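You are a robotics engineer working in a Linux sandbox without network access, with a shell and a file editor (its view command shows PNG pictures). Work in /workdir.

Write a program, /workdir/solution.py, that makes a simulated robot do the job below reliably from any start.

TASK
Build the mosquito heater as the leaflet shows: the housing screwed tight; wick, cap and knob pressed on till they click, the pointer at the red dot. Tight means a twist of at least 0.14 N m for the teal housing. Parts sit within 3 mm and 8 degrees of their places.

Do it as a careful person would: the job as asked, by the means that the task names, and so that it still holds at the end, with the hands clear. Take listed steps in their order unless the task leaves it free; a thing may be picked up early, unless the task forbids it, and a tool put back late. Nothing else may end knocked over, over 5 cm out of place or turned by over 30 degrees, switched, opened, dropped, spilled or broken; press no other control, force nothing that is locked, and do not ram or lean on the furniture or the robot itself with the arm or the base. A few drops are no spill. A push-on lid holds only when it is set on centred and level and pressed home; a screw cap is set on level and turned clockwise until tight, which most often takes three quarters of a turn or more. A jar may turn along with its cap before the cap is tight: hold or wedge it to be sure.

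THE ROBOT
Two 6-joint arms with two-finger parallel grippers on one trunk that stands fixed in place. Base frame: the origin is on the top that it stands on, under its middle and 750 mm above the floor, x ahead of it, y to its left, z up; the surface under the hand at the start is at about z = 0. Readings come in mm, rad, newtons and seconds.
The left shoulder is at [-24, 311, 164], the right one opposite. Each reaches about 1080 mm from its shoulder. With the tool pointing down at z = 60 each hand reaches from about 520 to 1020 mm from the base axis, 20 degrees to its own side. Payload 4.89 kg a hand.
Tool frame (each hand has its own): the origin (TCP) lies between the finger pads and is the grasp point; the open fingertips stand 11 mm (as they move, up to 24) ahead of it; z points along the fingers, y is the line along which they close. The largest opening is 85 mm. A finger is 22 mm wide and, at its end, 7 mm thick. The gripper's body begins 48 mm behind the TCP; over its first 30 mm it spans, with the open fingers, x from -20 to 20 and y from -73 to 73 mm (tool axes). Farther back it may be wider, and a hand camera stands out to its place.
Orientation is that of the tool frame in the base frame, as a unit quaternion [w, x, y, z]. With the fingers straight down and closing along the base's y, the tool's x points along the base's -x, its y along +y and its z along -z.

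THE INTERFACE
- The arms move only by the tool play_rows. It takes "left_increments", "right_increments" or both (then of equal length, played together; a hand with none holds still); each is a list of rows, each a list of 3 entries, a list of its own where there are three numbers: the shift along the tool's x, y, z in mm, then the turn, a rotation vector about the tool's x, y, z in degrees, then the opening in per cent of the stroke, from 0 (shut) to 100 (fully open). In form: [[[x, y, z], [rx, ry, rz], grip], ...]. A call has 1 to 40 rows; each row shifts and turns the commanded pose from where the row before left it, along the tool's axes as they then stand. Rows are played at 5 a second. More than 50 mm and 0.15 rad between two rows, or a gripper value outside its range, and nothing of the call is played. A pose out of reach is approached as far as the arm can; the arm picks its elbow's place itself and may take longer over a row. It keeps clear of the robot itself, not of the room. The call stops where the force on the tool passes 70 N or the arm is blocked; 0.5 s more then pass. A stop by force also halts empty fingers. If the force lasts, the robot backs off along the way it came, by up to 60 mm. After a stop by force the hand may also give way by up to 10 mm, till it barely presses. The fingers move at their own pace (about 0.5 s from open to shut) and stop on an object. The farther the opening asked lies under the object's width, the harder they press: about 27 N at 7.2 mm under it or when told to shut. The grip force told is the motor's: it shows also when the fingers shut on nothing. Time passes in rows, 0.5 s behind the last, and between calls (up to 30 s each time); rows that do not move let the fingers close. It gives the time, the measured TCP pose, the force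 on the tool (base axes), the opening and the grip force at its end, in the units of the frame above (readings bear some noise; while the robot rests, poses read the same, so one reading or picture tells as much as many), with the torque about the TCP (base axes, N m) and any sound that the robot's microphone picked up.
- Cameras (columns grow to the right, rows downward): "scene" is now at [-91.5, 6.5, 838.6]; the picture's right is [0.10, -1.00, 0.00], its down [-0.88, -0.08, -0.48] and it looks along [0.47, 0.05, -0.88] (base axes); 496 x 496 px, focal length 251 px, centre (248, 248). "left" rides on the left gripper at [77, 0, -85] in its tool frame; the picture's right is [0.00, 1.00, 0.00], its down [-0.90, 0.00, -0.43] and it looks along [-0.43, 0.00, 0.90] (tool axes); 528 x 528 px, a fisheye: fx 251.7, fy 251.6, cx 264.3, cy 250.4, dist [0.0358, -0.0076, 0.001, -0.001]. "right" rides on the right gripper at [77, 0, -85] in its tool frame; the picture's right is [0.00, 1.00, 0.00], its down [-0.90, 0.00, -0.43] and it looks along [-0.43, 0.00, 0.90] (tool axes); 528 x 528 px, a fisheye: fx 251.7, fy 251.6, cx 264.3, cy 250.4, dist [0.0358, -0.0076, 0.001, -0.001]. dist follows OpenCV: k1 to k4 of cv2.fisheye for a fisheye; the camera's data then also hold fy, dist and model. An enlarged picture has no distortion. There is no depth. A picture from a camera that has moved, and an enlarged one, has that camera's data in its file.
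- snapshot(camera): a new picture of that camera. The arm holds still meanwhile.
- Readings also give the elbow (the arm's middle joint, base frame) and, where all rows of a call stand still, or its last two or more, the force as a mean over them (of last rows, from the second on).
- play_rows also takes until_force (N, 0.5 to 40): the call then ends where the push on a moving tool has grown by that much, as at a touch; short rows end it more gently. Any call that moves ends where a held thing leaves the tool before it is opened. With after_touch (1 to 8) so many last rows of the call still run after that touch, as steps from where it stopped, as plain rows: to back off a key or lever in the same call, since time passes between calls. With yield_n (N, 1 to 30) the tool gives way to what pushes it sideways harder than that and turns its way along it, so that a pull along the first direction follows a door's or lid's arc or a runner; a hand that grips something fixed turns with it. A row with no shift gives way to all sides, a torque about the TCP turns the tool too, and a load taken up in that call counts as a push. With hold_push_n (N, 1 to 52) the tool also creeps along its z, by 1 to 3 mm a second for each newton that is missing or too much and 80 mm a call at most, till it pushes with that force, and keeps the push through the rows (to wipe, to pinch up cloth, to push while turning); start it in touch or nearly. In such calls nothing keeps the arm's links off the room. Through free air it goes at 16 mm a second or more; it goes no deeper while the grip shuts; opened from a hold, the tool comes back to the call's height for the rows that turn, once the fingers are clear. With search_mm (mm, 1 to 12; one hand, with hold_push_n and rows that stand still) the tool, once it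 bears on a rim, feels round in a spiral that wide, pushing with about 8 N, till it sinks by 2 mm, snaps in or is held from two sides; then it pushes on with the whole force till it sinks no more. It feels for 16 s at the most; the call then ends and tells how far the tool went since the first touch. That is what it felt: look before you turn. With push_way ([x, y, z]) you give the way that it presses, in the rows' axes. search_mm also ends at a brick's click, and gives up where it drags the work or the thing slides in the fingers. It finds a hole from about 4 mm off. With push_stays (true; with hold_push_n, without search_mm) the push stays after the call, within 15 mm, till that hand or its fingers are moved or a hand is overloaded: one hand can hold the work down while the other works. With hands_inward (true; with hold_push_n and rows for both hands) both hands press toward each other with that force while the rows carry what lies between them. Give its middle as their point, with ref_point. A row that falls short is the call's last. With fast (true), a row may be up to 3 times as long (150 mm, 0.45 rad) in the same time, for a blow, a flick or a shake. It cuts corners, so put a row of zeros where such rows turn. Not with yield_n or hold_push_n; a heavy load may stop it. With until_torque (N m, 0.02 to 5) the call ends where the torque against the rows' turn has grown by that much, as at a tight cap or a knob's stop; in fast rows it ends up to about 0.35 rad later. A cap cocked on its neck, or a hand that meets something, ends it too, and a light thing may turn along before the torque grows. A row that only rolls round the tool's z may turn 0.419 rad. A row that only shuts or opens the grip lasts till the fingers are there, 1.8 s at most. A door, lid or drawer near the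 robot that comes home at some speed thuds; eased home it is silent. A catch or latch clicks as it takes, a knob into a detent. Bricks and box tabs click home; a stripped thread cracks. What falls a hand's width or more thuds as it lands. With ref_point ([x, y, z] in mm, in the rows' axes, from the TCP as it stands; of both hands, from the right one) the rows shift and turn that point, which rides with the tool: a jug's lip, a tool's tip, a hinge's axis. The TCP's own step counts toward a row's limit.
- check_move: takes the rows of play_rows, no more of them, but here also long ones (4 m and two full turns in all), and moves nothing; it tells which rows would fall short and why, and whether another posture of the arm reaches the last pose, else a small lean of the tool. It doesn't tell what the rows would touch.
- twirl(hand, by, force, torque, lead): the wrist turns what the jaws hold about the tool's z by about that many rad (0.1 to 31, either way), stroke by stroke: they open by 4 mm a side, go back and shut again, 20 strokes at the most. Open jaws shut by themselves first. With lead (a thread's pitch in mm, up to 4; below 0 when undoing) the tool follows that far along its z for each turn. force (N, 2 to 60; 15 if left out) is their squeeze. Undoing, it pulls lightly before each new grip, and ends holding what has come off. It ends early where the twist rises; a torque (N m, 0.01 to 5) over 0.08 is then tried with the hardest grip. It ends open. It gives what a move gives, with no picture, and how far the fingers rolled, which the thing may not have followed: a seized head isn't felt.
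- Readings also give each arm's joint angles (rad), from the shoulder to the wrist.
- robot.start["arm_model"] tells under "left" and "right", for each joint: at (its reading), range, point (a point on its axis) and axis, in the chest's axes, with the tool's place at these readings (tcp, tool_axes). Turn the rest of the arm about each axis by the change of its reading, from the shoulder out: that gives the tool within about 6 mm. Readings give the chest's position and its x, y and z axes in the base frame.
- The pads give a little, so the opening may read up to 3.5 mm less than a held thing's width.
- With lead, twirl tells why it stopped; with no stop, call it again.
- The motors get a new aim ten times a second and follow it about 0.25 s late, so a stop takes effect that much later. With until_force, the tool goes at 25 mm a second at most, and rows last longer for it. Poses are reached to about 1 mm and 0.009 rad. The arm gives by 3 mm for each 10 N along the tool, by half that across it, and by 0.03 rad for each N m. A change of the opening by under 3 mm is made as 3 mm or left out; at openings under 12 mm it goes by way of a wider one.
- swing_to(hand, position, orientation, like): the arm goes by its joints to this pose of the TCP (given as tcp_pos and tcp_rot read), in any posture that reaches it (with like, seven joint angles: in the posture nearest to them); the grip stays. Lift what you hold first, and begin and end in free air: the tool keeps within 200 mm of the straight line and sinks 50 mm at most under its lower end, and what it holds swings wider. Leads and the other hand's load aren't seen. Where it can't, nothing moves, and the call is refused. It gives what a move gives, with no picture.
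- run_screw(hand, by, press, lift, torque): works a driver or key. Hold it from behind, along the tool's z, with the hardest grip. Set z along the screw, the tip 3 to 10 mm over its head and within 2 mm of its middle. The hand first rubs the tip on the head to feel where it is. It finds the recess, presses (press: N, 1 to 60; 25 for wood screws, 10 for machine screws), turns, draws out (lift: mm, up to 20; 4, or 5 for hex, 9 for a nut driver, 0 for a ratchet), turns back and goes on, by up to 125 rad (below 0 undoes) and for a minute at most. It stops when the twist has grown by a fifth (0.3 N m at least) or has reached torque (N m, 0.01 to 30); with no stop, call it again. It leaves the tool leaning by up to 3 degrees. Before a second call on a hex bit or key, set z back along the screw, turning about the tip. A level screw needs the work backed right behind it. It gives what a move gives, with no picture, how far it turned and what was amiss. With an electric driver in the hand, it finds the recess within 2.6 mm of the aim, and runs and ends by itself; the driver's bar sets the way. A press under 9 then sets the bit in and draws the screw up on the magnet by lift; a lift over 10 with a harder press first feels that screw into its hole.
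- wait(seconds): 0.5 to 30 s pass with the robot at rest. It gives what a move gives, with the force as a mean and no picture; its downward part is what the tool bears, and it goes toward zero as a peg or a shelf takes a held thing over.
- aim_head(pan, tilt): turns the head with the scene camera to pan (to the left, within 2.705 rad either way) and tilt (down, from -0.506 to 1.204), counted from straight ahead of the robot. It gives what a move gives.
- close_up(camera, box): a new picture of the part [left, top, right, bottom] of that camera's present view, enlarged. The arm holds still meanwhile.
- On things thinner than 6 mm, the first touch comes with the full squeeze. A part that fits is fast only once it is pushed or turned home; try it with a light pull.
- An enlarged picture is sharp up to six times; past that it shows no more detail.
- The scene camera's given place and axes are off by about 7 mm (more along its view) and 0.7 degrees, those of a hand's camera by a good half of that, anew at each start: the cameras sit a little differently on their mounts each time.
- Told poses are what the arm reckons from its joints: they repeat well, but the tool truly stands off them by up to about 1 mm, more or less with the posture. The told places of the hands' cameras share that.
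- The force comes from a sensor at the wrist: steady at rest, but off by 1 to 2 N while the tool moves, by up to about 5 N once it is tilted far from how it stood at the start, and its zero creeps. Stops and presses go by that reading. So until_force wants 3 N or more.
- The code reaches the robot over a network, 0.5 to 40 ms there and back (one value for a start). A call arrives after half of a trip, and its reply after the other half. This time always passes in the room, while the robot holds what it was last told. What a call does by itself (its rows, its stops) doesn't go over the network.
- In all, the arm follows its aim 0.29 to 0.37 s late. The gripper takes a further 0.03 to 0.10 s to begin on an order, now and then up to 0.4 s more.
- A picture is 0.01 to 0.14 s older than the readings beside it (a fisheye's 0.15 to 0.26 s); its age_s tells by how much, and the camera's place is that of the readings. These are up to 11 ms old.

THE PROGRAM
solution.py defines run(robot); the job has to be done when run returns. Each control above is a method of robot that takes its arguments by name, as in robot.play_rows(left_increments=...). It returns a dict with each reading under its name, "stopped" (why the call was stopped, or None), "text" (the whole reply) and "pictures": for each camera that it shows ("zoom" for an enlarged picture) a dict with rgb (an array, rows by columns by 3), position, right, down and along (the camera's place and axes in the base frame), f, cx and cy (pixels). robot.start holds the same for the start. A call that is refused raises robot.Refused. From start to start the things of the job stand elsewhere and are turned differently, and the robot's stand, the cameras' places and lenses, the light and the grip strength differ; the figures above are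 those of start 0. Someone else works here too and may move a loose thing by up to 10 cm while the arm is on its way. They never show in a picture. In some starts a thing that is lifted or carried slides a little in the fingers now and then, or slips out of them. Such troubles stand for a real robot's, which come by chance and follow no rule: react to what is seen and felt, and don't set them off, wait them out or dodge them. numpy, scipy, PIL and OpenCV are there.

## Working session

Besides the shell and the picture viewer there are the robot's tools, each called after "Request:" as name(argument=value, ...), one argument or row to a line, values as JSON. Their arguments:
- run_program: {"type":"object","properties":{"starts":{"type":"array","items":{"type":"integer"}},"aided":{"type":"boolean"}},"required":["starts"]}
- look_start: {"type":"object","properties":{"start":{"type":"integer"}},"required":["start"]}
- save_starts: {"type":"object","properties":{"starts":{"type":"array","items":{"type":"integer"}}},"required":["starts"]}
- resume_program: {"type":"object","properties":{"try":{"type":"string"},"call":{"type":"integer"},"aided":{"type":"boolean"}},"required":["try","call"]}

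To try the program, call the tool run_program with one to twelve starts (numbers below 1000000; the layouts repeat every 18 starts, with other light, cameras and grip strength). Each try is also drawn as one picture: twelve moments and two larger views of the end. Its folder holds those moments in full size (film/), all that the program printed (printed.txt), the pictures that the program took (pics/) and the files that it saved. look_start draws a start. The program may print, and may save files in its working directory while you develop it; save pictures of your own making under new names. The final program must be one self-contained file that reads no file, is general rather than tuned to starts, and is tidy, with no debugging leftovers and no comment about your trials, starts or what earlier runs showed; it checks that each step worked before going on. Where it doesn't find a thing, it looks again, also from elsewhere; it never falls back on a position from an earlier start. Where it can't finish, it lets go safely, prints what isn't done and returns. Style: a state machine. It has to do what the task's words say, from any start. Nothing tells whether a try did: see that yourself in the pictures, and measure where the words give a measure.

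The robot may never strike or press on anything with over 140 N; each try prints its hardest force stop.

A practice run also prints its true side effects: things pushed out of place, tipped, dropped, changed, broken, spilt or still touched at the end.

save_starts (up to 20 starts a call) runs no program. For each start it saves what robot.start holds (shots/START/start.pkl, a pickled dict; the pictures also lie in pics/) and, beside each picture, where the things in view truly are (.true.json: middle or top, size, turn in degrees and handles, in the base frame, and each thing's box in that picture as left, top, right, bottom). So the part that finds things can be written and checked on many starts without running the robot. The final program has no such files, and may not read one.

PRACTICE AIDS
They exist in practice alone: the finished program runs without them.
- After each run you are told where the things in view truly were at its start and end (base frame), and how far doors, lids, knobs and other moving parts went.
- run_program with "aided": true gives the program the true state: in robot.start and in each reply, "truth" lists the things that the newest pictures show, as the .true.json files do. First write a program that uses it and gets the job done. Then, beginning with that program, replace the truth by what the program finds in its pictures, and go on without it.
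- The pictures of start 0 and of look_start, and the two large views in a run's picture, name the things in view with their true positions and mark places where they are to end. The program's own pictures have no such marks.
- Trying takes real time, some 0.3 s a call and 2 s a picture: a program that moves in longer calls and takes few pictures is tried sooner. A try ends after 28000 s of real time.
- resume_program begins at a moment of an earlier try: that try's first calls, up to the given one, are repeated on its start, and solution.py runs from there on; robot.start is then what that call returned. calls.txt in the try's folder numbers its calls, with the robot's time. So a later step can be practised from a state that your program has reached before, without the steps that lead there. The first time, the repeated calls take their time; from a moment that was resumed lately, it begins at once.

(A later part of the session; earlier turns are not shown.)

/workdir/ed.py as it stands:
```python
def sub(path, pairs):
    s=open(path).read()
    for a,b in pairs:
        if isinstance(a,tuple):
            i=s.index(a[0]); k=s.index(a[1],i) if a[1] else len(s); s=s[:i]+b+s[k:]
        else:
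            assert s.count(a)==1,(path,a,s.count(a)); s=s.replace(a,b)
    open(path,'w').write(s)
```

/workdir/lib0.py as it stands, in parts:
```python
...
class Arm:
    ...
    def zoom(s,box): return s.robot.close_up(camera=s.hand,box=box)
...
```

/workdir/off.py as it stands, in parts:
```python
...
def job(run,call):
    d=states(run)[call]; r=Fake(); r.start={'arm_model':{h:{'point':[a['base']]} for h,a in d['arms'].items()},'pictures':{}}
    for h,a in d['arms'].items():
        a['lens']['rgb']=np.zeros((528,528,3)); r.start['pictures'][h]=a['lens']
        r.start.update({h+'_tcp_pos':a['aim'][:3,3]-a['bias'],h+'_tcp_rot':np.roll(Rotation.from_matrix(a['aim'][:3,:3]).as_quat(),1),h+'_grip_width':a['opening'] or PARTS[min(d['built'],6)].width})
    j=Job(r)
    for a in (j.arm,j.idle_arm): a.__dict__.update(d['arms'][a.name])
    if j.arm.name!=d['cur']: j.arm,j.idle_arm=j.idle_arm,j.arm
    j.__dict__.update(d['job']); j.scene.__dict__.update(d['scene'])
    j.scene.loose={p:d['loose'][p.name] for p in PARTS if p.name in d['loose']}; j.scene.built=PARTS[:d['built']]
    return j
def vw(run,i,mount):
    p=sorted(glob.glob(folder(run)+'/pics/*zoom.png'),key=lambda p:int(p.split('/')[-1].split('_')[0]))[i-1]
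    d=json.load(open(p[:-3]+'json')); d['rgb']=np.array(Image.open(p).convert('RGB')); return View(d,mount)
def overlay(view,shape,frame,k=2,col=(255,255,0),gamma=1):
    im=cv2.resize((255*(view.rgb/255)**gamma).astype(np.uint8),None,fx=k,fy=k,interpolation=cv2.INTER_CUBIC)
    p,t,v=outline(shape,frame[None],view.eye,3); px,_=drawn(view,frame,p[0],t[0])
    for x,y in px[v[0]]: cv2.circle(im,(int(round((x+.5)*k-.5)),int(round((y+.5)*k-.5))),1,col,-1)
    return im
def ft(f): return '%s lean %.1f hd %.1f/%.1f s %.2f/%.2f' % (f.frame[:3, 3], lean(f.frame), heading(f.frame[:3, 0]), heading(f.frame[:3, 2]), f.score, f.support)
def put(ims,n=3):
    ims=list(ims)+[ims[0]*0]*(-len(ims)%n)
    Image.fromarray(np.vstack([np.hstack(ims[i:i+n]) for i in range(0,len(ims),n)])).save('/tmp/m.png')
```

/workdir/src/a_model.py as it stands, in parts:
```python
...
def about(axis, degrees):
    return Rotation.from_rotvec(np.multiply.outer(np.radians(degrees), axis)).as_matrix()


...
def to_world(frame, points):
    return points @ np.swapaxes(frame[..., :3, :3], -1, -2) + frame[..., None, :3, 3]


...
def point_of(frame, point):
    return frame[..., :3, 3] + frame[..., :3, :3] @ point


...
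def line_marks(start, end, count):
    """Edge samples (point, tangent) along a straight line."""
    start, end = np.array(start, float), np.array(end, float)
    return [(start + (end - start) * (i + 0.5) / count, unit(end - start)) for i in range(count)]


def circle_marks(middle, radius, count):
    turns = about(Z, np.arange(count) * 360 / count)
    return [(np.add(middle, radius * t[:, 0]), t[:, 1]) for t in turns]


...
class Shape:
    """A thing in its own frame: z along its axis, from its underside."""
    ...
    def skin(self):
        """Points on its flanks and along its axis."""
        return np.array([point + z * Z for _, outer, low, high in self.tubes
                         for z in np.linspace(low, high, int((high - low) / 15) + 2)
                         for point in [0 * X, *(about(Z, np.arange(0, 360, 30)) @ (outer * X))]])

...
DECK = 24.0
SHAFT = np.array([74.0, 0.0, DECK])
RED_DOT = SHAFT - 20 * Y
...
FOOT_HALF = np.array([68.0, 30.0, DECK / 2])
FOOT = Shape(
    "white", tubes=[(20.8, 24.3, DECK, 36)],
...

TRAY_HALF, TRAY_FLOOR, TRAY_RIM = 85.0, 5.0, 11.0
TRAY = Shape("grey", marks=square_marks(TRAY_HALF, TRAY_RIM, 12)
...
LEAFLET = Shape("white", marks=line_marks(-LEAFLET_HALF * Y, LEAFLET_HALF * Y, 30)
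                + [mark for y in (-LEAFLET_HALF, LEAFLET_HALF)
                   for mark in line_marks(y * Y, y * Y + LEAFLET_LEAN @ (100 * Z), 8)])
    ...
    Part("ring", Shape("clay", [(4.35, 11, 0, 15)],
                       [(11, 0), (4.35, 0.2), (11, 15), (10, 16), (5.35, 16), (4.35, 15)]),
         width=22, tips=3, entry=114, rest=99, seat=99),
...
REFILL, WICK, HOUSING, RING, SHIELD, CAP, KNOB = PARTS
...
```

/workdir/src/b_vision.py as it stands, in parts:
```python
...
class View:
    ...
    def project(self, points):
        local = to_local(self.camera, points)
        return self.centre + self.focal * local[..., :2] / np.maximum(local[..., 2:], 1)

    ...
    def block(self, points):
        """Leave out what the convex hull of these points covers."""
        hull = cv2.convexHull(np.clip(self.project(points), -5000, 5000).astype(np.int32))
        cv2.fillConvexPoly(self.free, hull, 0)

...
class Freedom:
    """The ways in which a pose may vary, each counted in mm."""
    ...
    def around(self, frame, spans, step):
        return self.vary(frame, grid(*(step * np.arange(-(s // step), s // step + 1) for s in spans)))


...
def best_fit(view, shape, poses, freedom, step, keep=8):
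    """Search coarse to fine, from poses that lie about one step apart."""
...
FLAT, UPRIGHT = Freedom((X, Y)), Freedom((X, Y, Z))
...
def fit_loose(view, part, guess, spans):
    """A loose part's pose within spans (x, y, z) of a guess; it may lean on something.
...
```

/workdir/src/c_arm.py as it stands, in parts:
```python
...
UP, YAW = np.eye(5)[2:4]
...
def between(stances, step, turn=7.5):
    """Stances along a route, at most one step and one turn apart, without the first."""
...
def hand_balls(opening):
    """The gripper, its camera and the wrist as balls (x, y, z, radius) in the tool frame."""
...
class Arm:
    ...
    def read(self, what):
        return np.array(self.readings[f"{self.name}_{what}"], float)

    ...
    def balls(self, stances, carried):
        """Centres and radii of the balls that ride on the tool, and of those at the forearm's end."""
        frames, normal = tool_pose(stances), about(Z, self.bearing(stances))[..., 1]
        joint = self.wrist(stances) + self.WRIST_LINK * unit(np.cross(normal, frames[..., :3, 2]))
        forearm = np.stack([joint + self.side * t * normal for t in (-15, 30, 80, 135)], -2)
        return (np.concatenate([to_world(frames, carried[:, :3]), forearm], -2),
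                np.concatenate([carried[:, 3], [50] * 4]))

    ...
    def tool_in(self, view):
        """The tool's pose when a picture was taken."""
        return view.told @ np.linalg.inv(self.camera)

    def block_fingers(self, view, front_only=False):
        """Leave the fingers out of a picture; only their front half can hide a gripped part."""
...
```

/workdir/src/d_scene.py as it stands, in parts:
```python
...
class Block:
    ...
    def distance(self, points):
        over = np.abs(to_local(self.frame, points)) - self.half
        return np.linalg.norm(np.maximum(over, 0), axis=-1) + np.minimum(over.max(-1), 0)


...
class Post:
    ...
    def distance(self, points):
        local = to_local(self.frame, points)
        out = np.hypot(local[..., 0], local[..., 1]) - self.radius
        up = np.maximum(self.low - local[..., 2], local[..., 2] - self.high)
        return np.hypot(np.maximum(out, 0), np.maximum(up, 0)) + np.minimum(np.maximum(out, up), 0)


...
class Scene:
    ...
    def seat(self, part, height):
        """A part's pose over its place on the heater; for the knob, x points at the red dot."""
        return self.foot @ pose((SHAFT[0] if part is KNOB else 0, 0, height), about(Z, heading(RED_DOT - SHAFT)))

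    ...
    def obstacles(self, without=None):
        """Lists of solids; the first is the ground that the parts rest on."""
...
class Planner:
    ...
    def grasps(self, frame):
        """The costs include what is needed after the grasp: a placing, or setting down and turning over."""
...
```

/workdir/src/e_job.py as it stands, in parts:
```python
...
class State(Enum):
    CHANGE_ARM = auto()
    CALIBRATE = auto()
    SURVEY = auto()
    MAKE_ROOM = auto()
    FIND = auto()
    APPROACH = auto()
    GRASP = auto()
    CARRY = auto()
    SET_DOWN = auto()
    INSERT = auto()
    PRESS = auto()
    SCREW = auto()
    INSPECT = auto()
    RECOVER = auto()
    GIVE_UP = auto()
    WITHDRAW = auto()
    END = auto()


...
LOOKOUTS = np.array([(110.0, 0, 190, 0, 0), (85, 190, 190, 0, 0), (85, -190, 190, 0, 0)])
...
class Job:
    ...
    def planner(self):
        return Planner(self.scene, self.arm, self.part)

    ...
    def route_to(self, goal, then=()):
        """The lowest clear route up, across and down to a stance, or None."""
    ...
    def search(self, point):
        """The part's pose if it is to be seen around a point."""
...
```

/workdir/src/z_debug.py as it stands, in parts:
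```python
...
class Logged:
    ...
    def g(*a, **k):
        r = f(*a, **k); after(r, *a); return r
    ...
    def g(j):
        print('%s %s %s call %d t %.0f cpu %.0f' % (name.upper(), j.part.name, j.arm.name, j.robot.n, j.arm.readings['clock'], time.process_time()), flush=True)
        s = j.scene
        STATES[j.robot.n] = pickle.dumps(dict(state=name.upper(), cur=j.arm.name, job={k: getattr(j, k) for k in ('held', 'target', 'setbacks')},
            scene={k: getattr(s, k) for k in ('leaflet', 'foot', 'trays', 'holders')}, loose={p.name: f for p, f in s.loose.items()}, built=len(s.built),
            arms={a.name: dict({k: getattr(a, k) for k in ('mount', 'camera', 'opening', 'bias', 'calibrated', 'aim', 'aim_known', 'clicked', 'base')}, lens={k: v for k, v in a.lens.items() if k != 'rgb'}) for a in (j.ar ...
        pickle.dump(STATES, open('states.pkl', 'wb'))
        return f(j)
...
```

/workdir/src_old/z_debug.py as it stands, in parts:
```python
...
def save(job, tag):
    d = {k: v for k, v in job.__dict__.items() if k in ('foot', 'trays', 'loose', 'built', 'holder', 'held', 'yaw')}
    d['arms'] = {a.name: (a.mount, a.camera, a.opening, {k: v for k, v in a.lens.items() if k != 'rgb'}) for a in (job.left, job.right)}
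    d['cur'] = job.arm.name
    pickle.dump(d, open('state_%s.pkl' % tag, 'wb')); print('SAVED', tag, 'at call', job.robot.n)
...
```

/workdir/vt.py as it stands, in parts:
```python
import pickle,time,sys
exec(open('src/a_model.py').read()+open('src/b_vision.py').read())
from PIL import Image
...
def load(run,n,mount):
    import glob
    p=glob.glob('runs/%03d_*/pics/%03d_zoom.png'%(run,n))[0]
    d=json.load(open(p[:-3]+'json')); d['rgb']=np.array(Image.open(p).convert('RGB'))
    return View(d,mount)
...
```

```bash
cd /workdir && cat > lg.sh <<'E'
#!/bin/bash
# lg.sh run: the unusual lines of a try's log
python3 - "$@" <<'P'
import sys,re,glob
for run in sys.argv[1:]:
  for d in sorted(glob.glob('runs/%s'%run)):
    print('=====',d); st=''
    for l in open(d+'/printed.txt'):
        l=l.rstrip(); show=False
        if re.match('[A-Z_]+ ',l): st=l; show=l.startswith(('SET_DOWN','MAKE_ROOM','GIVE','WITHDRAW'))
        elif not l.startswith(' '): show=True
        elif 'False' in l or 'check:' in l or ('heard' in l and 'snap' not in l): show=True
        elif 'stopped' in l and not re.search('4.0 stopped|0.1 stopped',l): show=True
        elif ' held ' in l:
            d3=[float(x) for x in re.search(r' d \[(.*?)\]',l).group(1).split()]; show=max(map(abs,d3))>0.9
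        if show: print((' '.join(st.split()[:2]+st.split()[4:5])+':' if l.startswith(' ') else '')+re.sub(' +',' ',l)[:190])
P
E
chmod +x lg.sh; ./lg.sh '016*'
```

```text
===== runs/016_start2
CARRY ring 152: hover False [ 43.65 -94.21 25.5 -92.6 0. ] inf 0
SET_DOWN ring right call 153 t 272 cpu 33
APPROACH ring 168: hover False [ 96.68 214.38 34.04 0. 2.73] inf 0
CARRY ring 203: v62 foot False [141.77 49.92 0. ] lean 0.0 hd -99.1/0.0 s 0.55/0.91
CARRY ring 203: v64 foot False [141.9 49.91 0. ] lean 0.0 hd -99.1/0.0 s 0.55/0.92
CARRY ring 203: v66 foot False [141.97 49.88 0. ] lean 0.0 hd -99.1/0.0 s 0.55/0.91
ring, carry: the foot can't be made out from over it
SET_DOWN ring right call 222 t 446 cpu 78
SET_DOWN ring 222: #223 check: 8 right hand would fall short: row 7, 8 (row 7: the arm would meet the other arm; short by 7.0 mm and 0.0 rad; no clear posture reaches the last pose fr
SET_DOWN ring 222: #224 check: 8 right hand would fall short: row 7, 8 (row 7: the arm would meet the other arm; short by 6.0 mm and 0.0 rad; no clear posture reaches the last pose fr
SET_DOWN ring 222: #225 check: 8 right hand would fall short: row 7, 8 (row 7: the arm would meet the other arm; short by 7.0 mm and 0.0 rad; no clear posture reaches the last pose fr
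INSERT knob 336: v103 held [ 0.99 0.04 25.81] d [ 1.09 0.08 -1.29] tilt -1.1 s 0.62/0.88 at [-0.43 -0.73 26.71]
WITHDRAW knob left call 350 t 656 cpu 112
The heater is built.
===== runs/016_start3
MAKE_ROOM refill right call 22 t 41 cpu 10
MAKE_ROOM refill 22: #30 r [102.0, -2.9, 48.6] F [1.7, 0.1, 1.3] Tz -0.04 w 48.8 27.1 7.0 stopped in row 2 (right hand): touch
MAKE_ROOM refill 22: #31 r [135.8, -2.5, 48.5] F [0.4, 0.2, 0.8] Tz -0.01 w 48.8 26.5 7.0 stopped in row 9 (right hand): touch
refill, make_room: something is in the hand's way
CARRY refill 46: v15 foot False [136.79 -2.58 0. ] lean 0.0 hd -94.2/0.0 s 0.71/0.91
INSERT knob 274: lowered False [ 0.13 0.33 32.4 ] hd 0.1
INSERT knob 274: lowered False [-1.07 -0.81 33.8 ] hd -0.1
INSERT knob 274: lowered False [ 0.44 0.79 32.56] hd 0.3
WITHDRAW knob left call 306 t 525 cpu 88
The heater is built.
===== runs/016_start7
MAKE_ROOM refill right call 22 t 40 cpu 9
MAKE_ROOM refill 22: #30 r [128.9, 24.8, 48.6] F [0.7, 0.3, 0.0] Tz 0.01 w 49.2 31.5 7.0 stopped in row 3 (right hand): touch
MAKE_ROOM refill 22: #31 r [130.7, 24.5, 48.7] F [1.4, -0.5, -0.2] Tz -0.01 w 49.2 31.4 7.0 stopped in row 3 (right hand): touch
refill, make_room: something is in the hand's way
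INSERT knob 267: v81 foot False [131.98 23.72 0. ] lean 0.0 hd -90.9/0.0 s 0.53/0.86
knob, insert: the foot is not where it was seen
CARRY knob 273: v82 held [-8.36 -0.01 35.81] d [-8.47 -0.01 9.2 ] tilt -4.5 s 0.54/0.93 at [ 29.62 -50.44 153.64]
INSERT knob 277: v84 held [ 0.55 0.04 26.08] d [ 8.91 0.06 -9.73] tilt -0.2 s 0.70/0.99 at [ 1.05 -8.09 165.12]
INSERT knob 277: v86 foot False [131.79 23.67 0. ] lean 0.0 hd -90.4/0.0 s 0.53/0.86
knob, insert: the foot is not where it was seen
INSERT knob 287: v91 foot False [132.06 23.22 -0. ] lean 0.0 hd -91.0/0.0 s 0.51/0.87
knob, insert: the foot is not where it was seen
SET_DOWN knob left call 293 t 518 cpu 90
INSERT knob 318: v100 foot False [131.84 23.62 0. ] lean 0.0 hd -90.4/0.0 s 0.50/0.84
knob, insert: the foot is not where it was seen
INSERT knob 328: v105 foot False [132. 23.53 0. ] lean 0.0 hd -91.4/0.0 s 0.52/0.84
knob, insert: the foot is not where it was seen
SET_DOWN knob left call 334 t 593 cpu 104
knob, approach: it is not where it was seen
WITHDRAW knob left call 383 t 670 cpu 116
The heater is built.
```

```bash
cd /workdir && sed -n '/^FIND ring/,/^FIND shield/p' runs/016_start2/printed.txt | sed 's/  */ /g' | cut -c1-150; grep -n "foot T" runs/016_start*/printed.txt | awk '{print $2,$NF}' | tr '\n' ';'; sed -n '/^MAKE_ROOM/,/^FIND/p' runs/016_start3/printed.txt
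```

```text
FIND ring right call 137 t 246 cpu 29
 stock
 v40 loose ring [ 48.71 -100.15 0. ] lean 0.0 hd 0.0/0.0 s 0.15/0.35
 v40 loose ring [ 44.98 -103.66 16. ] lean 180.0 hd 180.0/0.0 s 0.16/0.38
 v41 loose ring [ 43.7 -108.86 10.34] lean 90.0 hd -90.6/87.4 s 0.47/0.87
 v41 loose ring [ 44.45 -93.66 10.51] lean 91.1 hd -93.4/-93.3 s 0.43/0.90
 v42 loose ring [ 43.09 -104.88 12.61] lean 180.0 hd 180.0/0.0 s 0.18/0.40
 v42 loose ring [ 49.7 -98.98 3.55] lean 0.0 hd 0.0/180.0 s 0.15/0.34
APPROACH ring right call 144 t 255 cpu 32
 hover True [ 44.33 -94.87 25.5 -92.6 0. ] 3222 3
 v43 loose ring [ 43.02 -108.2 10.34] lean 90.0 hd -90.6/87.4 s 0.59/0.84
GRASP ring right call 148 t 265 cpu 33
CARRY ring right call 152 t 272 cpu 33
 v44 held [13.51 0.37 14.42] d [-0.22 0.37 -0.69] tilt 92.7 s 0.59/0.86 at [ 82.86 165.76 30.82]
 hover False [ 43.65 -94.21 25.5 -92.6 0. ] inf 0
SET_DOWN ring right call 153 t 272 cpu 33
 hover True [ 96.68 214.38 34.04 0. 2.73] 1844 194
 v45 held [13.46 0.39 14.52] d [-0.05 0.01 0.1 ] tilt 92.3 s 0.51/0.77 at [ 49.46 -161.27 43.18]
 #157 r [95.8, 216.3, 30.5] F [-0.3, 0.3, 0.2] Tz -0.01 w 20.4 33.8 4.0 stopped in row 17 (right hand): touch
RECOVER ring right call 159 t 290 cpu 36
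FIND ring right call 161 t 293 cpu 36
 v46 find_tray [ 74.87 189.03 0. ] lean 0.0 hd -1.6/0.0 s 0.71/1.00
 stock
 v47 loose ring [101.04 214.67 5. ] lean 0.0 hd 0.0/0.0 s 0.20/0.32
 v47 loose ring [ 99.87 214.5 21. ] lean 180.0 hd 180.0/0.0 s 0.21/0.35
 v48 loose ring [109.95 214.69 15.8 ] lean 90.2 hd 0.2/-179.9 s 0.52/0.80
 v48 loose ring [ 92.52 214.74 15.15] lean 101.0 hd 0.9/1.0 s 0.41/0.66
 v49 loose ring [ 98.34 214.62 21. ] lean 180.0 hd 180.0/0.0 s 0.21/0.30
 v49 loose ring [100.95 214.89 5. ] lean 0.0 hd 0.0/180.0 s 0.20/0.37
APPROACH ring right call 168 t 296 cpu 40
 hover False [ 96.68 214.38 34.04 0. 2.73] inf 0
CHANGE_ARM ring right call 169 t 303 cpu 40
CALIBRATE ring left call 171 t 314 cpu 40
 v50 find_foot [136.41 51.65 -7.85] lean 0.0 hd -99.1/0.0 s 0.52/0.89
 v51 find_foot [136.6 51.51 -7.55] lean 0.0 hd -99.1/0.0 s 0.56/0.85
 v52 find_foot [137.26 51.7 -7.7 ] lean 0.0 hd -99.1/0.0 s 0.57/0.91
 v53 find_foot [141.82 49.33 -7.95] lean 0.0 hd -98.9/0.0 s 0.58/0.89
 v54 find_foot [144.17 54.46 -7.66] lean 0.0 hd -98.7/0.0 s 0.61/0.91
 mount [-0.4 0.58 -8.58] [ 0.17 -0.29 0.33] cam [ 76.88 0.03 -84.47] bias [0.91 0.95 0. ] [140.75 53. 0. ]
FIND ring left call 186 t 349 cpu 63
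CHANGE_ARM ring left call 186 t 349 cpu 63
FIND ring right call 188 t 365 cpu 63
 v55 find_tray [ 74.92 188.97 0. ] lean 0.0 hd -1.6/0.0 s 0.71/1.00
 stock
 v56 loose ring [ 99.66 214.49 5. ] lean 0.0 hd 0.0/0.0 s 0.20/0.27
 v56 loose ring [100.78 214.52 17.98] lean 180.0 hd 180.0/0.0 s 0.21/0.35
 v57 loose ring [109.95 214.48 15.5 ] lean 90.2 hd 0.0/-179.9 s 0.52/0.83
 v57 loose ring [ 92.59 214.52 14.97] lean 100.8 hd 1.0/1.1 s 0.40/0.67
 v58 loose ring [ 99.18 214.64 18.37] lean 180.0 hd 180.0/0.0 s 0.21/0.32
 v58 loose ring [101.03 214.53 5. ] lean 0.0 hd 0.0/180.0 s 0.20/0.32
APPROACH ring right call 195 t 370 cpu 67
 hover True [ 86.81 214.46 31.43 -179.95 30. ] 799 18
 v59 loose ring [109.54 215.44 15.92] lean 90.0 hd 179.0/179.9 s 0.62/0.95
GRASP ring right call 199 t 384 cpu 69
CARRY ring right call 203 t 391 cpu 69
 v60 held [-12. 0.32 25.79] d [-0.02 0.32 -0. ] tilt -60.1 s 0.54/0.98 at [ 56.92 -155.72 35.73]
 hover True [126.73 61.46 124.26 -30. -60.09] 446 12
 v62 find_foot [141.77 49.92 0. ] lean 0.0 hd -99.1/0.0 s 0.55/0.91
 v62 foot False [141.77 49.92 0. ] lean 0.0 hd -99.1/0.0 s 0.55/0.91
 hover True [127.75 58.38 124.26 -30. -60.09] 446 12
 v64 find_foot [141.9 49.91 0. ] lean 0.0 hd -99.1/0.0 s 0.55/0.92
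 v64 foot False [141.9 49.91 0. ] lean 0.0 hd -99.1/0.0 s 0.55/0.92
 hover True [127.88 58.37 124.26 -30. -60.09] 446 12
 v66 find_foot [141.97 49.88 0. ] lean 0.0 hd -99.1/0.0 s 0.55/0.91
 v66 foot False [141.97 49.88 0. ] lean 0.0 hd -99.1/0.0 s 0.55/0.91
ring, carry: the foot can't be made out from over it
RECOVER ring right call 222 t 446 cpu 78
SET_DOWN ring right call 222 t 446 cpu 78
 #223 check: 8 right hand would fall short: row 7, 8 (row 7: the arm would meet the other arm; short by 7.0 mm and 0.0 rad; no clear posture reaches t
 #224 check: 8 right hand would fall short: row 7, 8 (row 7: the arm would meet the other arm; short by 6.0 mm and 0.0 rad; no clear posture reaches t
 #225 check: 8 right hand would fall short: row 7, 8 (row 7: the arm would meet the other arm; short by 7.0 mm and 0.0 rad; no clear posture reaches t
 hover True [ 109.09 202.26 31.28 -120. -60.09] 454 106
 v67 held [-12.22 0.3 25.79] d [-0.22 -0.01 0. ] tilt -60.1 s 0.57/0.99 at [ 63.2 -130.05 33.13]
 #229 r [107.3, 203.6, 28.6] F [-2.0, 0.7, 0.5] Tz 0.17 w 20.4 34.1 4.0 stopped in row 17 (right hand): touch
RECOVER ring right call 231 t 464 cpu 81
FIND ring right call 233 t 467 cpu 81
 v68 find_tray [ 75.04 189.53 0. ] lean 0.0 hd -1.6/0.0 s 0.71/1.00
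 stock ring [100. 188.] 0.66
 v69 loose ring [100.06 187.63 5. ] lean 0.0 hd 0.0/0.0 s 0.64/0.97
 v69 loose ring [100.27 187.66 21. ] lean 180.0 hd 180.0/0.0 s 0.67/0.98
APPROACH ring right call 238 t 474 cpu 83
 hover True [100.06 187.63 32.17 -0. 0. ] 225 102
 v70 loose ring [ 99.26 187.08 5. ] lean 0.0 hd 0.0/0.0 s 0.70/0.99
GRASP ring right call 242 t 480 cpu 83
CARRY ring right call 246 t 488 cpu 83
 v71 held [-0.2 0.49 27.2 ] d [0.09 0.49 0. ] tilt 0.3 s 0.60/0.98 at [ 63.92 -128.29 24.9 ]
 hover True [142.3 50.37 128.2 0. 0.27] 82 22
 v72 foot True [141.58 49.96 0. ] lean 0.0 hd -99.0/0.0 s 0.58/0.87
INSERT ring right call 250 t 493 cpu 85
 v73 held [-0.27 0.5 27.2 ] d [-0.08 0.01 -0. ] tilt -0.0 s 0.59/0.96 at [ -0.09 -0.01 143.8 ]
 v74 foot True [141.38 50.11 0. ] lean 0.0 hd -99.0/0.0 s 0.56/0.92
 v75 held [-0.34 0.5 27.2 ] d [-0.06 0. -0. ] tilt -0.2 s 0.59/0.97 at [ -0.84 0. 122. ]
 #257 r [141.1, 52.0, 126.0] F [-0.4, 0.8, -0.1] Tz 0.0 w 21.5 33.9 4.0 stopped in row 15 (right hand): touch
 lowered True [-0.71 -0.28 98.8 ] hd -171.0
INSPECT ring right call 257 t 504 cpu 87
 v76 loose ring [142.65 50.34 99.23] lean 0.0 hd 171.0/0.0 s 0.75/1.00
FIND shield right call 260 t 507 cpu 87
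v13 0.54/0.90;v15 0.54/0.91;v22 0.61/0.84;v24 0.60/0.85;v31 0.51/0.83;v33 0.50/0.84;v72 0.58/0.87;v74 0.56/0.92;v81 0.51/0.83;v83 0.51/0.90;v90 0.45/0.93;v92 0.43/0.91;v99 0.60/0.84;v101 0.45/0.80;v9 0.65/0.93;v16 0.57/0.94;v18 0.59/0.94;v25 0.63/0.92;v27 0.63/0.94;v34 0.53/0.86;v36 0.53/0.88;v51 0.61/0.94;v53 0.58/0.95;v60 0.55/0.87;v62 0.52/0.92;v69 0.43/0.96;v71 0.42/0.93;v78 0.58/0.88;v80 0.43/0.76;v9 0.70/0.93;v16 0.57/0.90;v18 0.59/0.90;v25 0.63/0.90;v27 0.60/0.89;v34 0.54/0.86;v36 0.54/0.89;v51 0.60/0.93;v53 0.57/0.93;v60 0.49/0.84;v62 0.48/0.86;v69 0.42/0.92;v71 0.41/0.89;v78 0.61/0.81;v83 0.60/0.77;v88 0.60/0.77;v97 0.59/0.77;v102 0.61/0.79;v114 0.56/0.85;v116 0.40/0.74;MAKE_ROOM refill right call 22 t 41 cpu 10
  hover True [102.32  -2.27  48.23  -0.     0.  ] 21 19
  v9 foot True [102.15  -2.74   0.  ] lean 0.0 hd -94.9/0.0 s 0.65/0.93
  #30 r [102.0, -2.9, 48.6] F [1.7, 0.1, 1.3] Tz -0.04 w 48.8 27.1 7.0 stopped in row 2 (right hand): touch
  #31 r [135.8, -2.5, 48.5] F [0.4, 0.2, 0.8] Tz -0.01 w 48.8 26.5 7.0 stopped in row 9 (right hand): touch
refill, make_room: something is in the hand's way
RECOVER refill right call 31 t 60 cpu 10
FIND refill right call 33 t 64 cpu 10
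```

View /workdir/runs/016_start2/film.png

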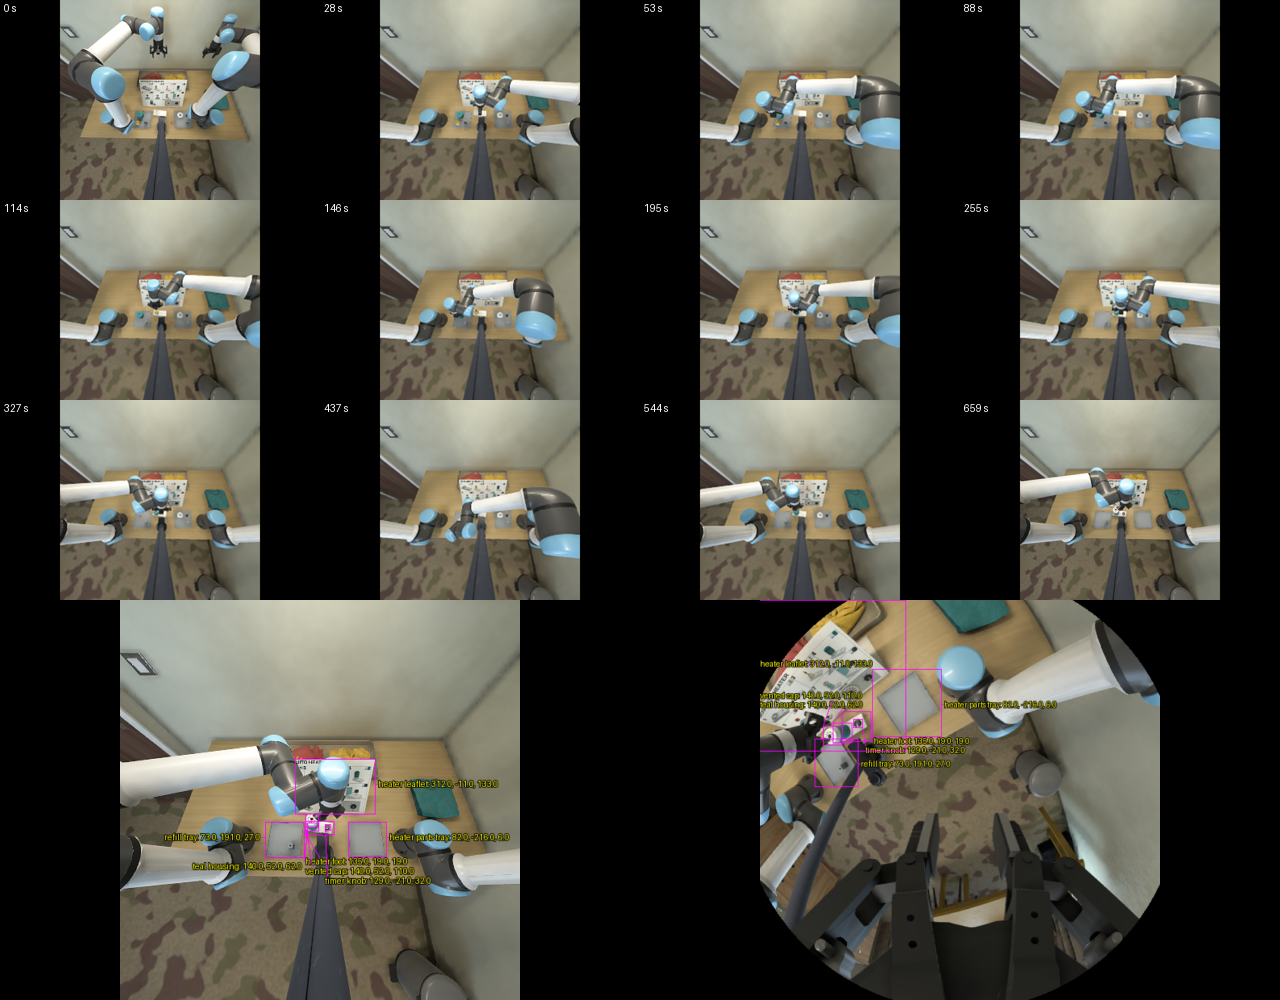

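```bash
cd /workdir && head -c 900 runs/016_start2/calls.txt; echo; cat > /tmp/k.py <<'E'
exec(open('off.py').read())
R='016_start2'
j=job(R,195); mr=j.arm.mount; ml=j.idle_arm.mount
for i,m in ((1,mr),(6,mr),(40,mr),(46,mr),(50,ml),(55,mr),(62,mr),(64,mr),(66,mr),(68,mr),(95,ml)):
    v=vw(R,i,m); fr=Freedom((X,),(Z,),lever=150)
    print(i,ft(best_fit(v,LEAFLET,fr.around(j.scene.leaflet,(8,8),1),fr,1)))
j=job(R,168); st,c=j.planner.grasps(j.scene.loose[RING]); print(np.c_[st,c][np.isfinite(c)], {p.name:f[:3,3] for p,f in j.scene.loose.items()}, j.arm.stance)
E
python3 /tmp/k.py; python3 - <<'E'
import sys,glob
from PIL import Image
L=[('016_start2',61),('016_start2',43),('016_start2',59),('016_start2',60),('016_start7',78),('016_start7',80),('016_start7',82),('016_start3',80)]
W=Image.new('RGB',(1600,800))
for k,(run,i) in enumerate(L):
    fs=sorted(glob.glob('runs/%s*/pics/*zoom.png'%run),key=lambda p:int(p.split('/')[-1].split('_')[0]))
    W.paste(Image.open(fs[i-1]).convert('RGB').resize((400,400),Image.LANCZOS),(400*(k%4),400*(k//4)))
W.save('/tmp/m.png')
E
```

```text
1 7.5 s play_rows
2 14.0 s play_rows
3 14.0 s check_move
4 16.7 s play_rows
5 16.7 s close_up
6 18.4 s check_move
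7 20.2 s play_rows
8 20.2 s close_up
9 21.0 s check_move
10 23.3 s play_rows
11 23.3 s close_up
12 24.1 s check_move
13 28.2 s play_rows
14 28.2 s close_up
15 28.8 s check_move
16 32.9 s play_rows
17 32.9 s close_up
18 33.6 s check_move
19 40.6 s play_rows
20 40.6 s close_up
21 40.8 s close_up
22 42.8 s close_up
23 45.9 s play_rows
24 45.9 s check_move
25 49.2 s play_rows
26 49.2 s close_up
27 50.8 s close_up
28 53.0 s play_rows
29 53.4 s check_move
30 56.1 s play_rows
31 56.1 s close_up
32 57.6 s play_rows
33 60.9 s play_rows
34 62.4 s play_rows
35 64.3 s play_rows
36 64.3 s close_up
37 65.2 s check_move
38 69.7 s play_rows
39 69.7 s close_up
40 69.8 s close_up
41 72.7 s play_rows
42 72.7 s close_up
43 72.9 s close_up
44 74.9 s play_rows
45 76.2 s play_rows
46 79.4 s play_ro
1 [216.16 -11.52   0.  ] lean 0.0 hd -0.1/0.0 s 0.65/1.00
6 [215.55 -11.52   0.  ] lean 0.0 hd -0.1/0.0 s 0.69/1.00
40 [206.38 -11.52   0.  ] lean 0.0 hd -3.7/0.0 s 0.00/0.00
46 [216.37 -11.52   0.  ] lean 0.0 hd -0.0/0.0 s 0.54/1.00
50 [214.29 -11.52   0.  ] lean 0.0 hd -0.0/0.0 s 0.66/1.00
55 [216.37 -11.52   0.  ] lean 0.0 hd -0.1/0.0 s 0.54/1.00
62 [216.2  -11.52   0.  ] lean 0.0 hd -0.0/0.0 s 0.66/1.00
64 [216.41 -11.52   0.  ] lean 0.0 hd -0.0/0.0 s 0.66/1.00
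66 [216.45 -11.52   0.  ] lean 0.0 hd -0.0/0.0 s 0.66/1.00
68 [218.   -11.52   0.  ] lean 0.0 hd -0.5/0.0 s 0.54/1.00
95 [216.57 -11.52   0.  ] lean 0.0 hd -0.4/0.0 s 0.51/0.83
[] {'ring': array([ 92.52, 214.74,  15.15]), 'shield': array([  43.88, -250.57,    5.  ]), 'cap': array([ 118.49, -187.43,    5.  ]), 'knob': array([ 118.43, -262.76,    5.  ])} [ 85.15 190.14 190.31  -0.     0.03]
```

View /tmp/m.png

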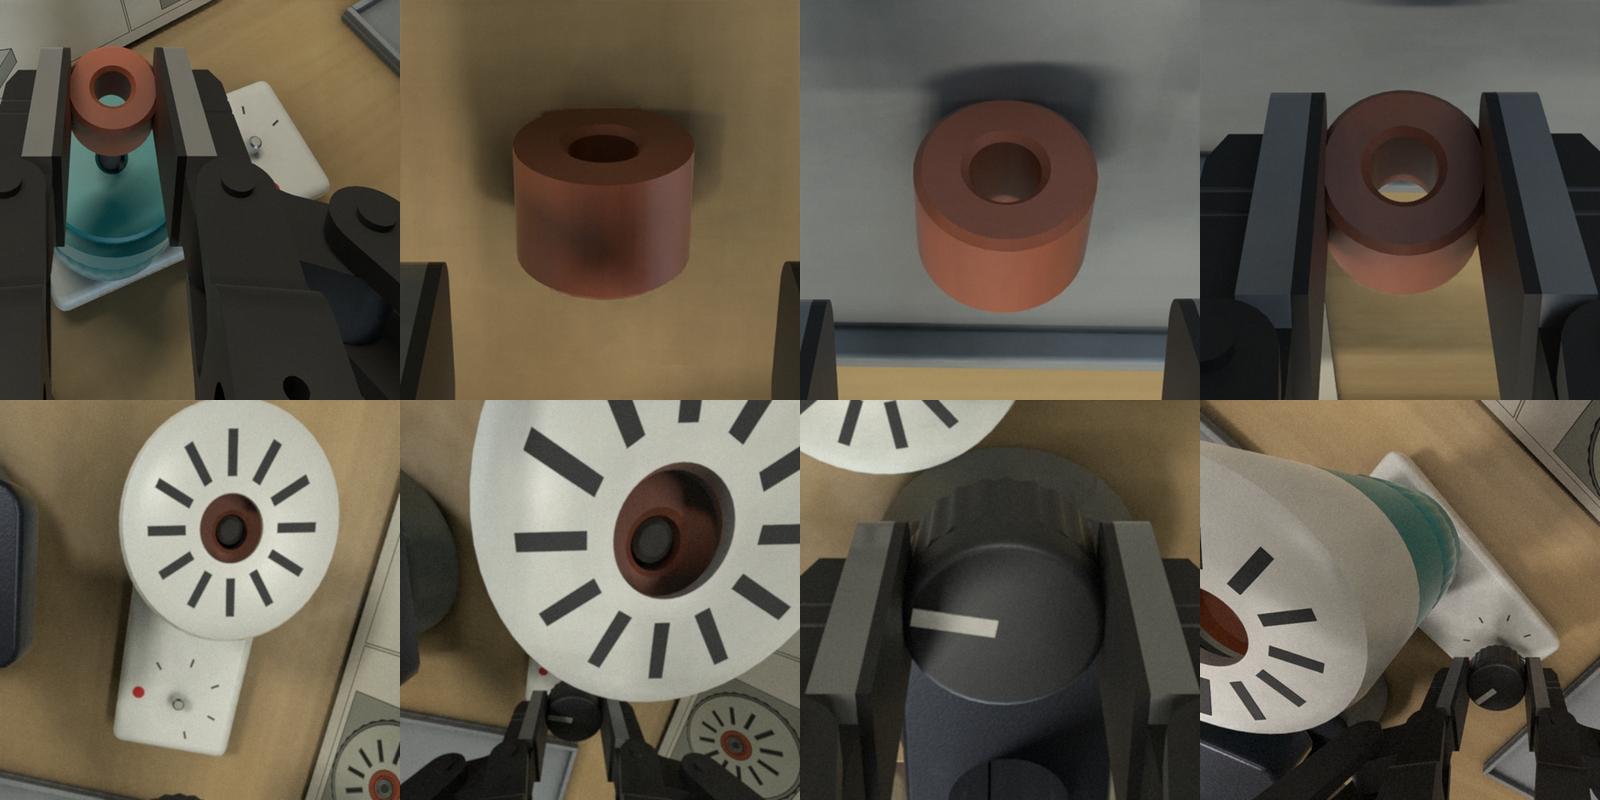

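```bash
cd /workdir && cat > /tmp/k.py <<'E'
exec(open('off.py').read())
R='016_start2'
d=pickle.load(open('shots/2/start.pkl','rb')); m=d['arm_model']['right']; print(np.array(m['point']),np.array(m['axis']),m['tcp'],d['right_elbow'])
print([t for t in json.load(open('shots/2/pics/000_scene.true.json'))['things'] if 'leaf' in t['name']])
j=job(R,222); arm=j.arm; arm.reaches=lambda r:True
ob=j.scene.obstacles()
def rep(route):
    S=between(route,10,6); c,r=arm.balls(S,hand_balls(22)); g=ob[4][0].distance(c)-r
    k=np.unravel_index(g.argmin(),g.shape); print(np.array(route),'\n gap',g.min(),S[k[0]],k[1]-len(r),c[k])
goal=np.array([109.09,202.26,31.28,-120,-60.09])
rep([arm.stance,*j.route_to(goal+25*UP),goal-3*UP])
j=job(R,233); j.arm.reaches=lambda r:True
rep([j.arm.stance,*j.route_to(LOOKOUTS[1])])
print(arm.balls(goal[None],hand_balls(22))[0][0,-4:])
E
python3 /tmp/k.py
```

```text
[[  60.  -420.     0. ]
 [  99.8 -287.9    0. ]
 [  99.8 -287.9    0. ]
 [ 128.1 -433.2  419.4]
 [ 498.8 -544.9  357.7]
 [ 535.4 -423.3  357.7]
 [ 631.1 -452.4  257.7]] [[ 0.    0.    1.  ]
 [ 0.29  0.96  0.  ]
 [ 0.    0.    0.  ]
 [ 0.29  0.96  0.  ]
 [-0.29 -0.96  0.  ]
 [-0.96  0.29 -0.  ]
 [-0.   -0.   -1.  ]] [631.1, -452.8, 115.7] [128.0, -433.1, 582.8]
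[{'name': 'heater leaflet', 'centre': [310.0, -10.0, 133.0], 'size': [420.0, 193.0, 265.0], 'yaw': -90.0, 'tilt': 0, 'foot_top_z': [0.0, 265.0], 'box': [196, 198, 316, 265]}]
[[ 109.87    0.28  190.38   -0.05    0.  ]
 [ 109.87    0.28  190.38   -0.05    0.  ]
 [ 109.09  202.26  190.38 -120.    -60.09]
 [ 109.09  202.26   56.28 -120.    -60.09]
 [ 109.09  202.26   28.28 -120.    -60.09]] 
 gap 27.1560797776864 [ 109.09  202.26   28.28 -120.    -60.09] -1 [323.16 289.88 235.32]
[[ 108.56  202.34   84.7  -120.03  -60.43]
 [ 108.56  202.34  190.   -120.03  -60.43]
 [  85.    190.    190.      0.      0.  ]
 [  85.    190.    190.      0.      0.  ]] 
 gap 38.12785454485102 [ 108.56  202.34   94.28 -120.03  -60.43] -1 [323.29 291.03 300.37]
[[182.44 341.83 238.32]
 [224.66 326.25 238.32]
 [271.56 308.93 238.32]
 [323.16 289.88 238.32]]
```

```bash
cd /workdir && python3 - <<'E'
from ed import sub
sub('src/a_model.py',[(("FOOT = Shape(","TRAY_HALF, TRAY_FLOOR"),'''DIAL = Shape("white", marks=circle_marks(RED_DOT, 3, 16) + circle_marks(SHAFT + 9 * Z, 3, 12)
             + [mark for t in about(Z, [20, 70, 120, 170, 220]) for side in (-0.6, 0.6)
                for mark in line_marks(SHAFT + t @ (17.3, side, 0), SHAFT + t @ (20.7, side, 0), 3)])
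FOOT = replace(DIAL, tubes=[(20.8, 24.3, DECK, 36)], rims=[(20.8, 35.8), (21.6, 37), (23.6, 37), (24.3, 36)])

'''),("[(11, 0), (4.35, 0.2), (11, 15)","[(11, 0), (5.35, 0), (4.35, 1), (11, 15)")])
E
cat > /tmp/k.py <<'E'
exec(open('off.py').read())
ims=[]
for R,call,vs in (('016_start3',274,(78,80,82,89)),('016_start2',336,(99,101,104)),('016_start7',370,(114,116,119))):
    j=job(R,call)
    for i in vs:
        v=vw(R,i,j.arm.mount); j.arm.readings['left_grip_width']=28 if i!=vs[-1] else 42; j.arm.block_fingers(v)
        if i!=vs[-1]: v.block(to_world(j.arm.tool_in(v)@j.held,KNOB.shape.skin()))
        else: v.block(to_world(j.scene.seat(KNOB,24),KNOB.shape.skin()))
        f=best_fit(v,DIAL,FLAT.around(j.scene.foot,(2,2),1),FLAT,1); print(R,i,point_of(f.frame,SHAFT),'%.2f/%.2f'%(f.score,f.support),0 if f.points is None else len(f.points))
        if i==vs[-1]: print('   knob',ft(fit_loose(v,KNOB,j.scene.seat(KNOB,24),(3,3,0)))); ims.append(overlay(v,DIAL,f.frame,1))
        if i==vs[0]: c=(v.project(point_of(f.frame,SHAFT))*3).astype(int); im=np.pad(overlay(v,DIAL,f.frame,3,(0,200,0)),((264,264),(264,264),(0,0))); ims.append(im[c[1]:c[1]+528,c[0]:c[0]+528])
put(ims)
E
python3 /tmp/k.py
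```

```text
016_start3 78 [124.47 -75.07  24.  ] 0.82/1.00 58
016_start3 80 [123.71 -75.16  24.  ] 0.49/0.96 27
016_start3 82 [123.66 -74.9   24.  ] 0.46/0.86 15
016_start3 89 [123.52 -74.61  24.  ] 0.67/1.00 41
   knob [123.08 -74.77  24.  ] lean 0.0 hd 170.2/0.0 s 0.45/1.00
016_start2 99 [128.98 -20.1   24.  ] 0.78/1.00 58
016_start2 101 [129.09 -20.52  24.  ] 0.54/0.97 29
016_start2 104 [129.   -19.93  24.  ] 0.69/1.00 41
   knob [128.71 -20.24  24.  ] lean 0.0 hd 172.4/0.0 s 0.43/1.00
016_start7 114 [130.36 -50.72  24.  ] 0.74/1.00 58
016_start7 116 [130.36 -50.53  24.  ] 0.56/1.00 28
016_start7 119 [130.29 -50.76  24.  ] 0.65/0.97 36
   knob [130.58 -50.97  24.  ] lean 0.0 hd 177.9/0.0 s 0.40/0.95
```

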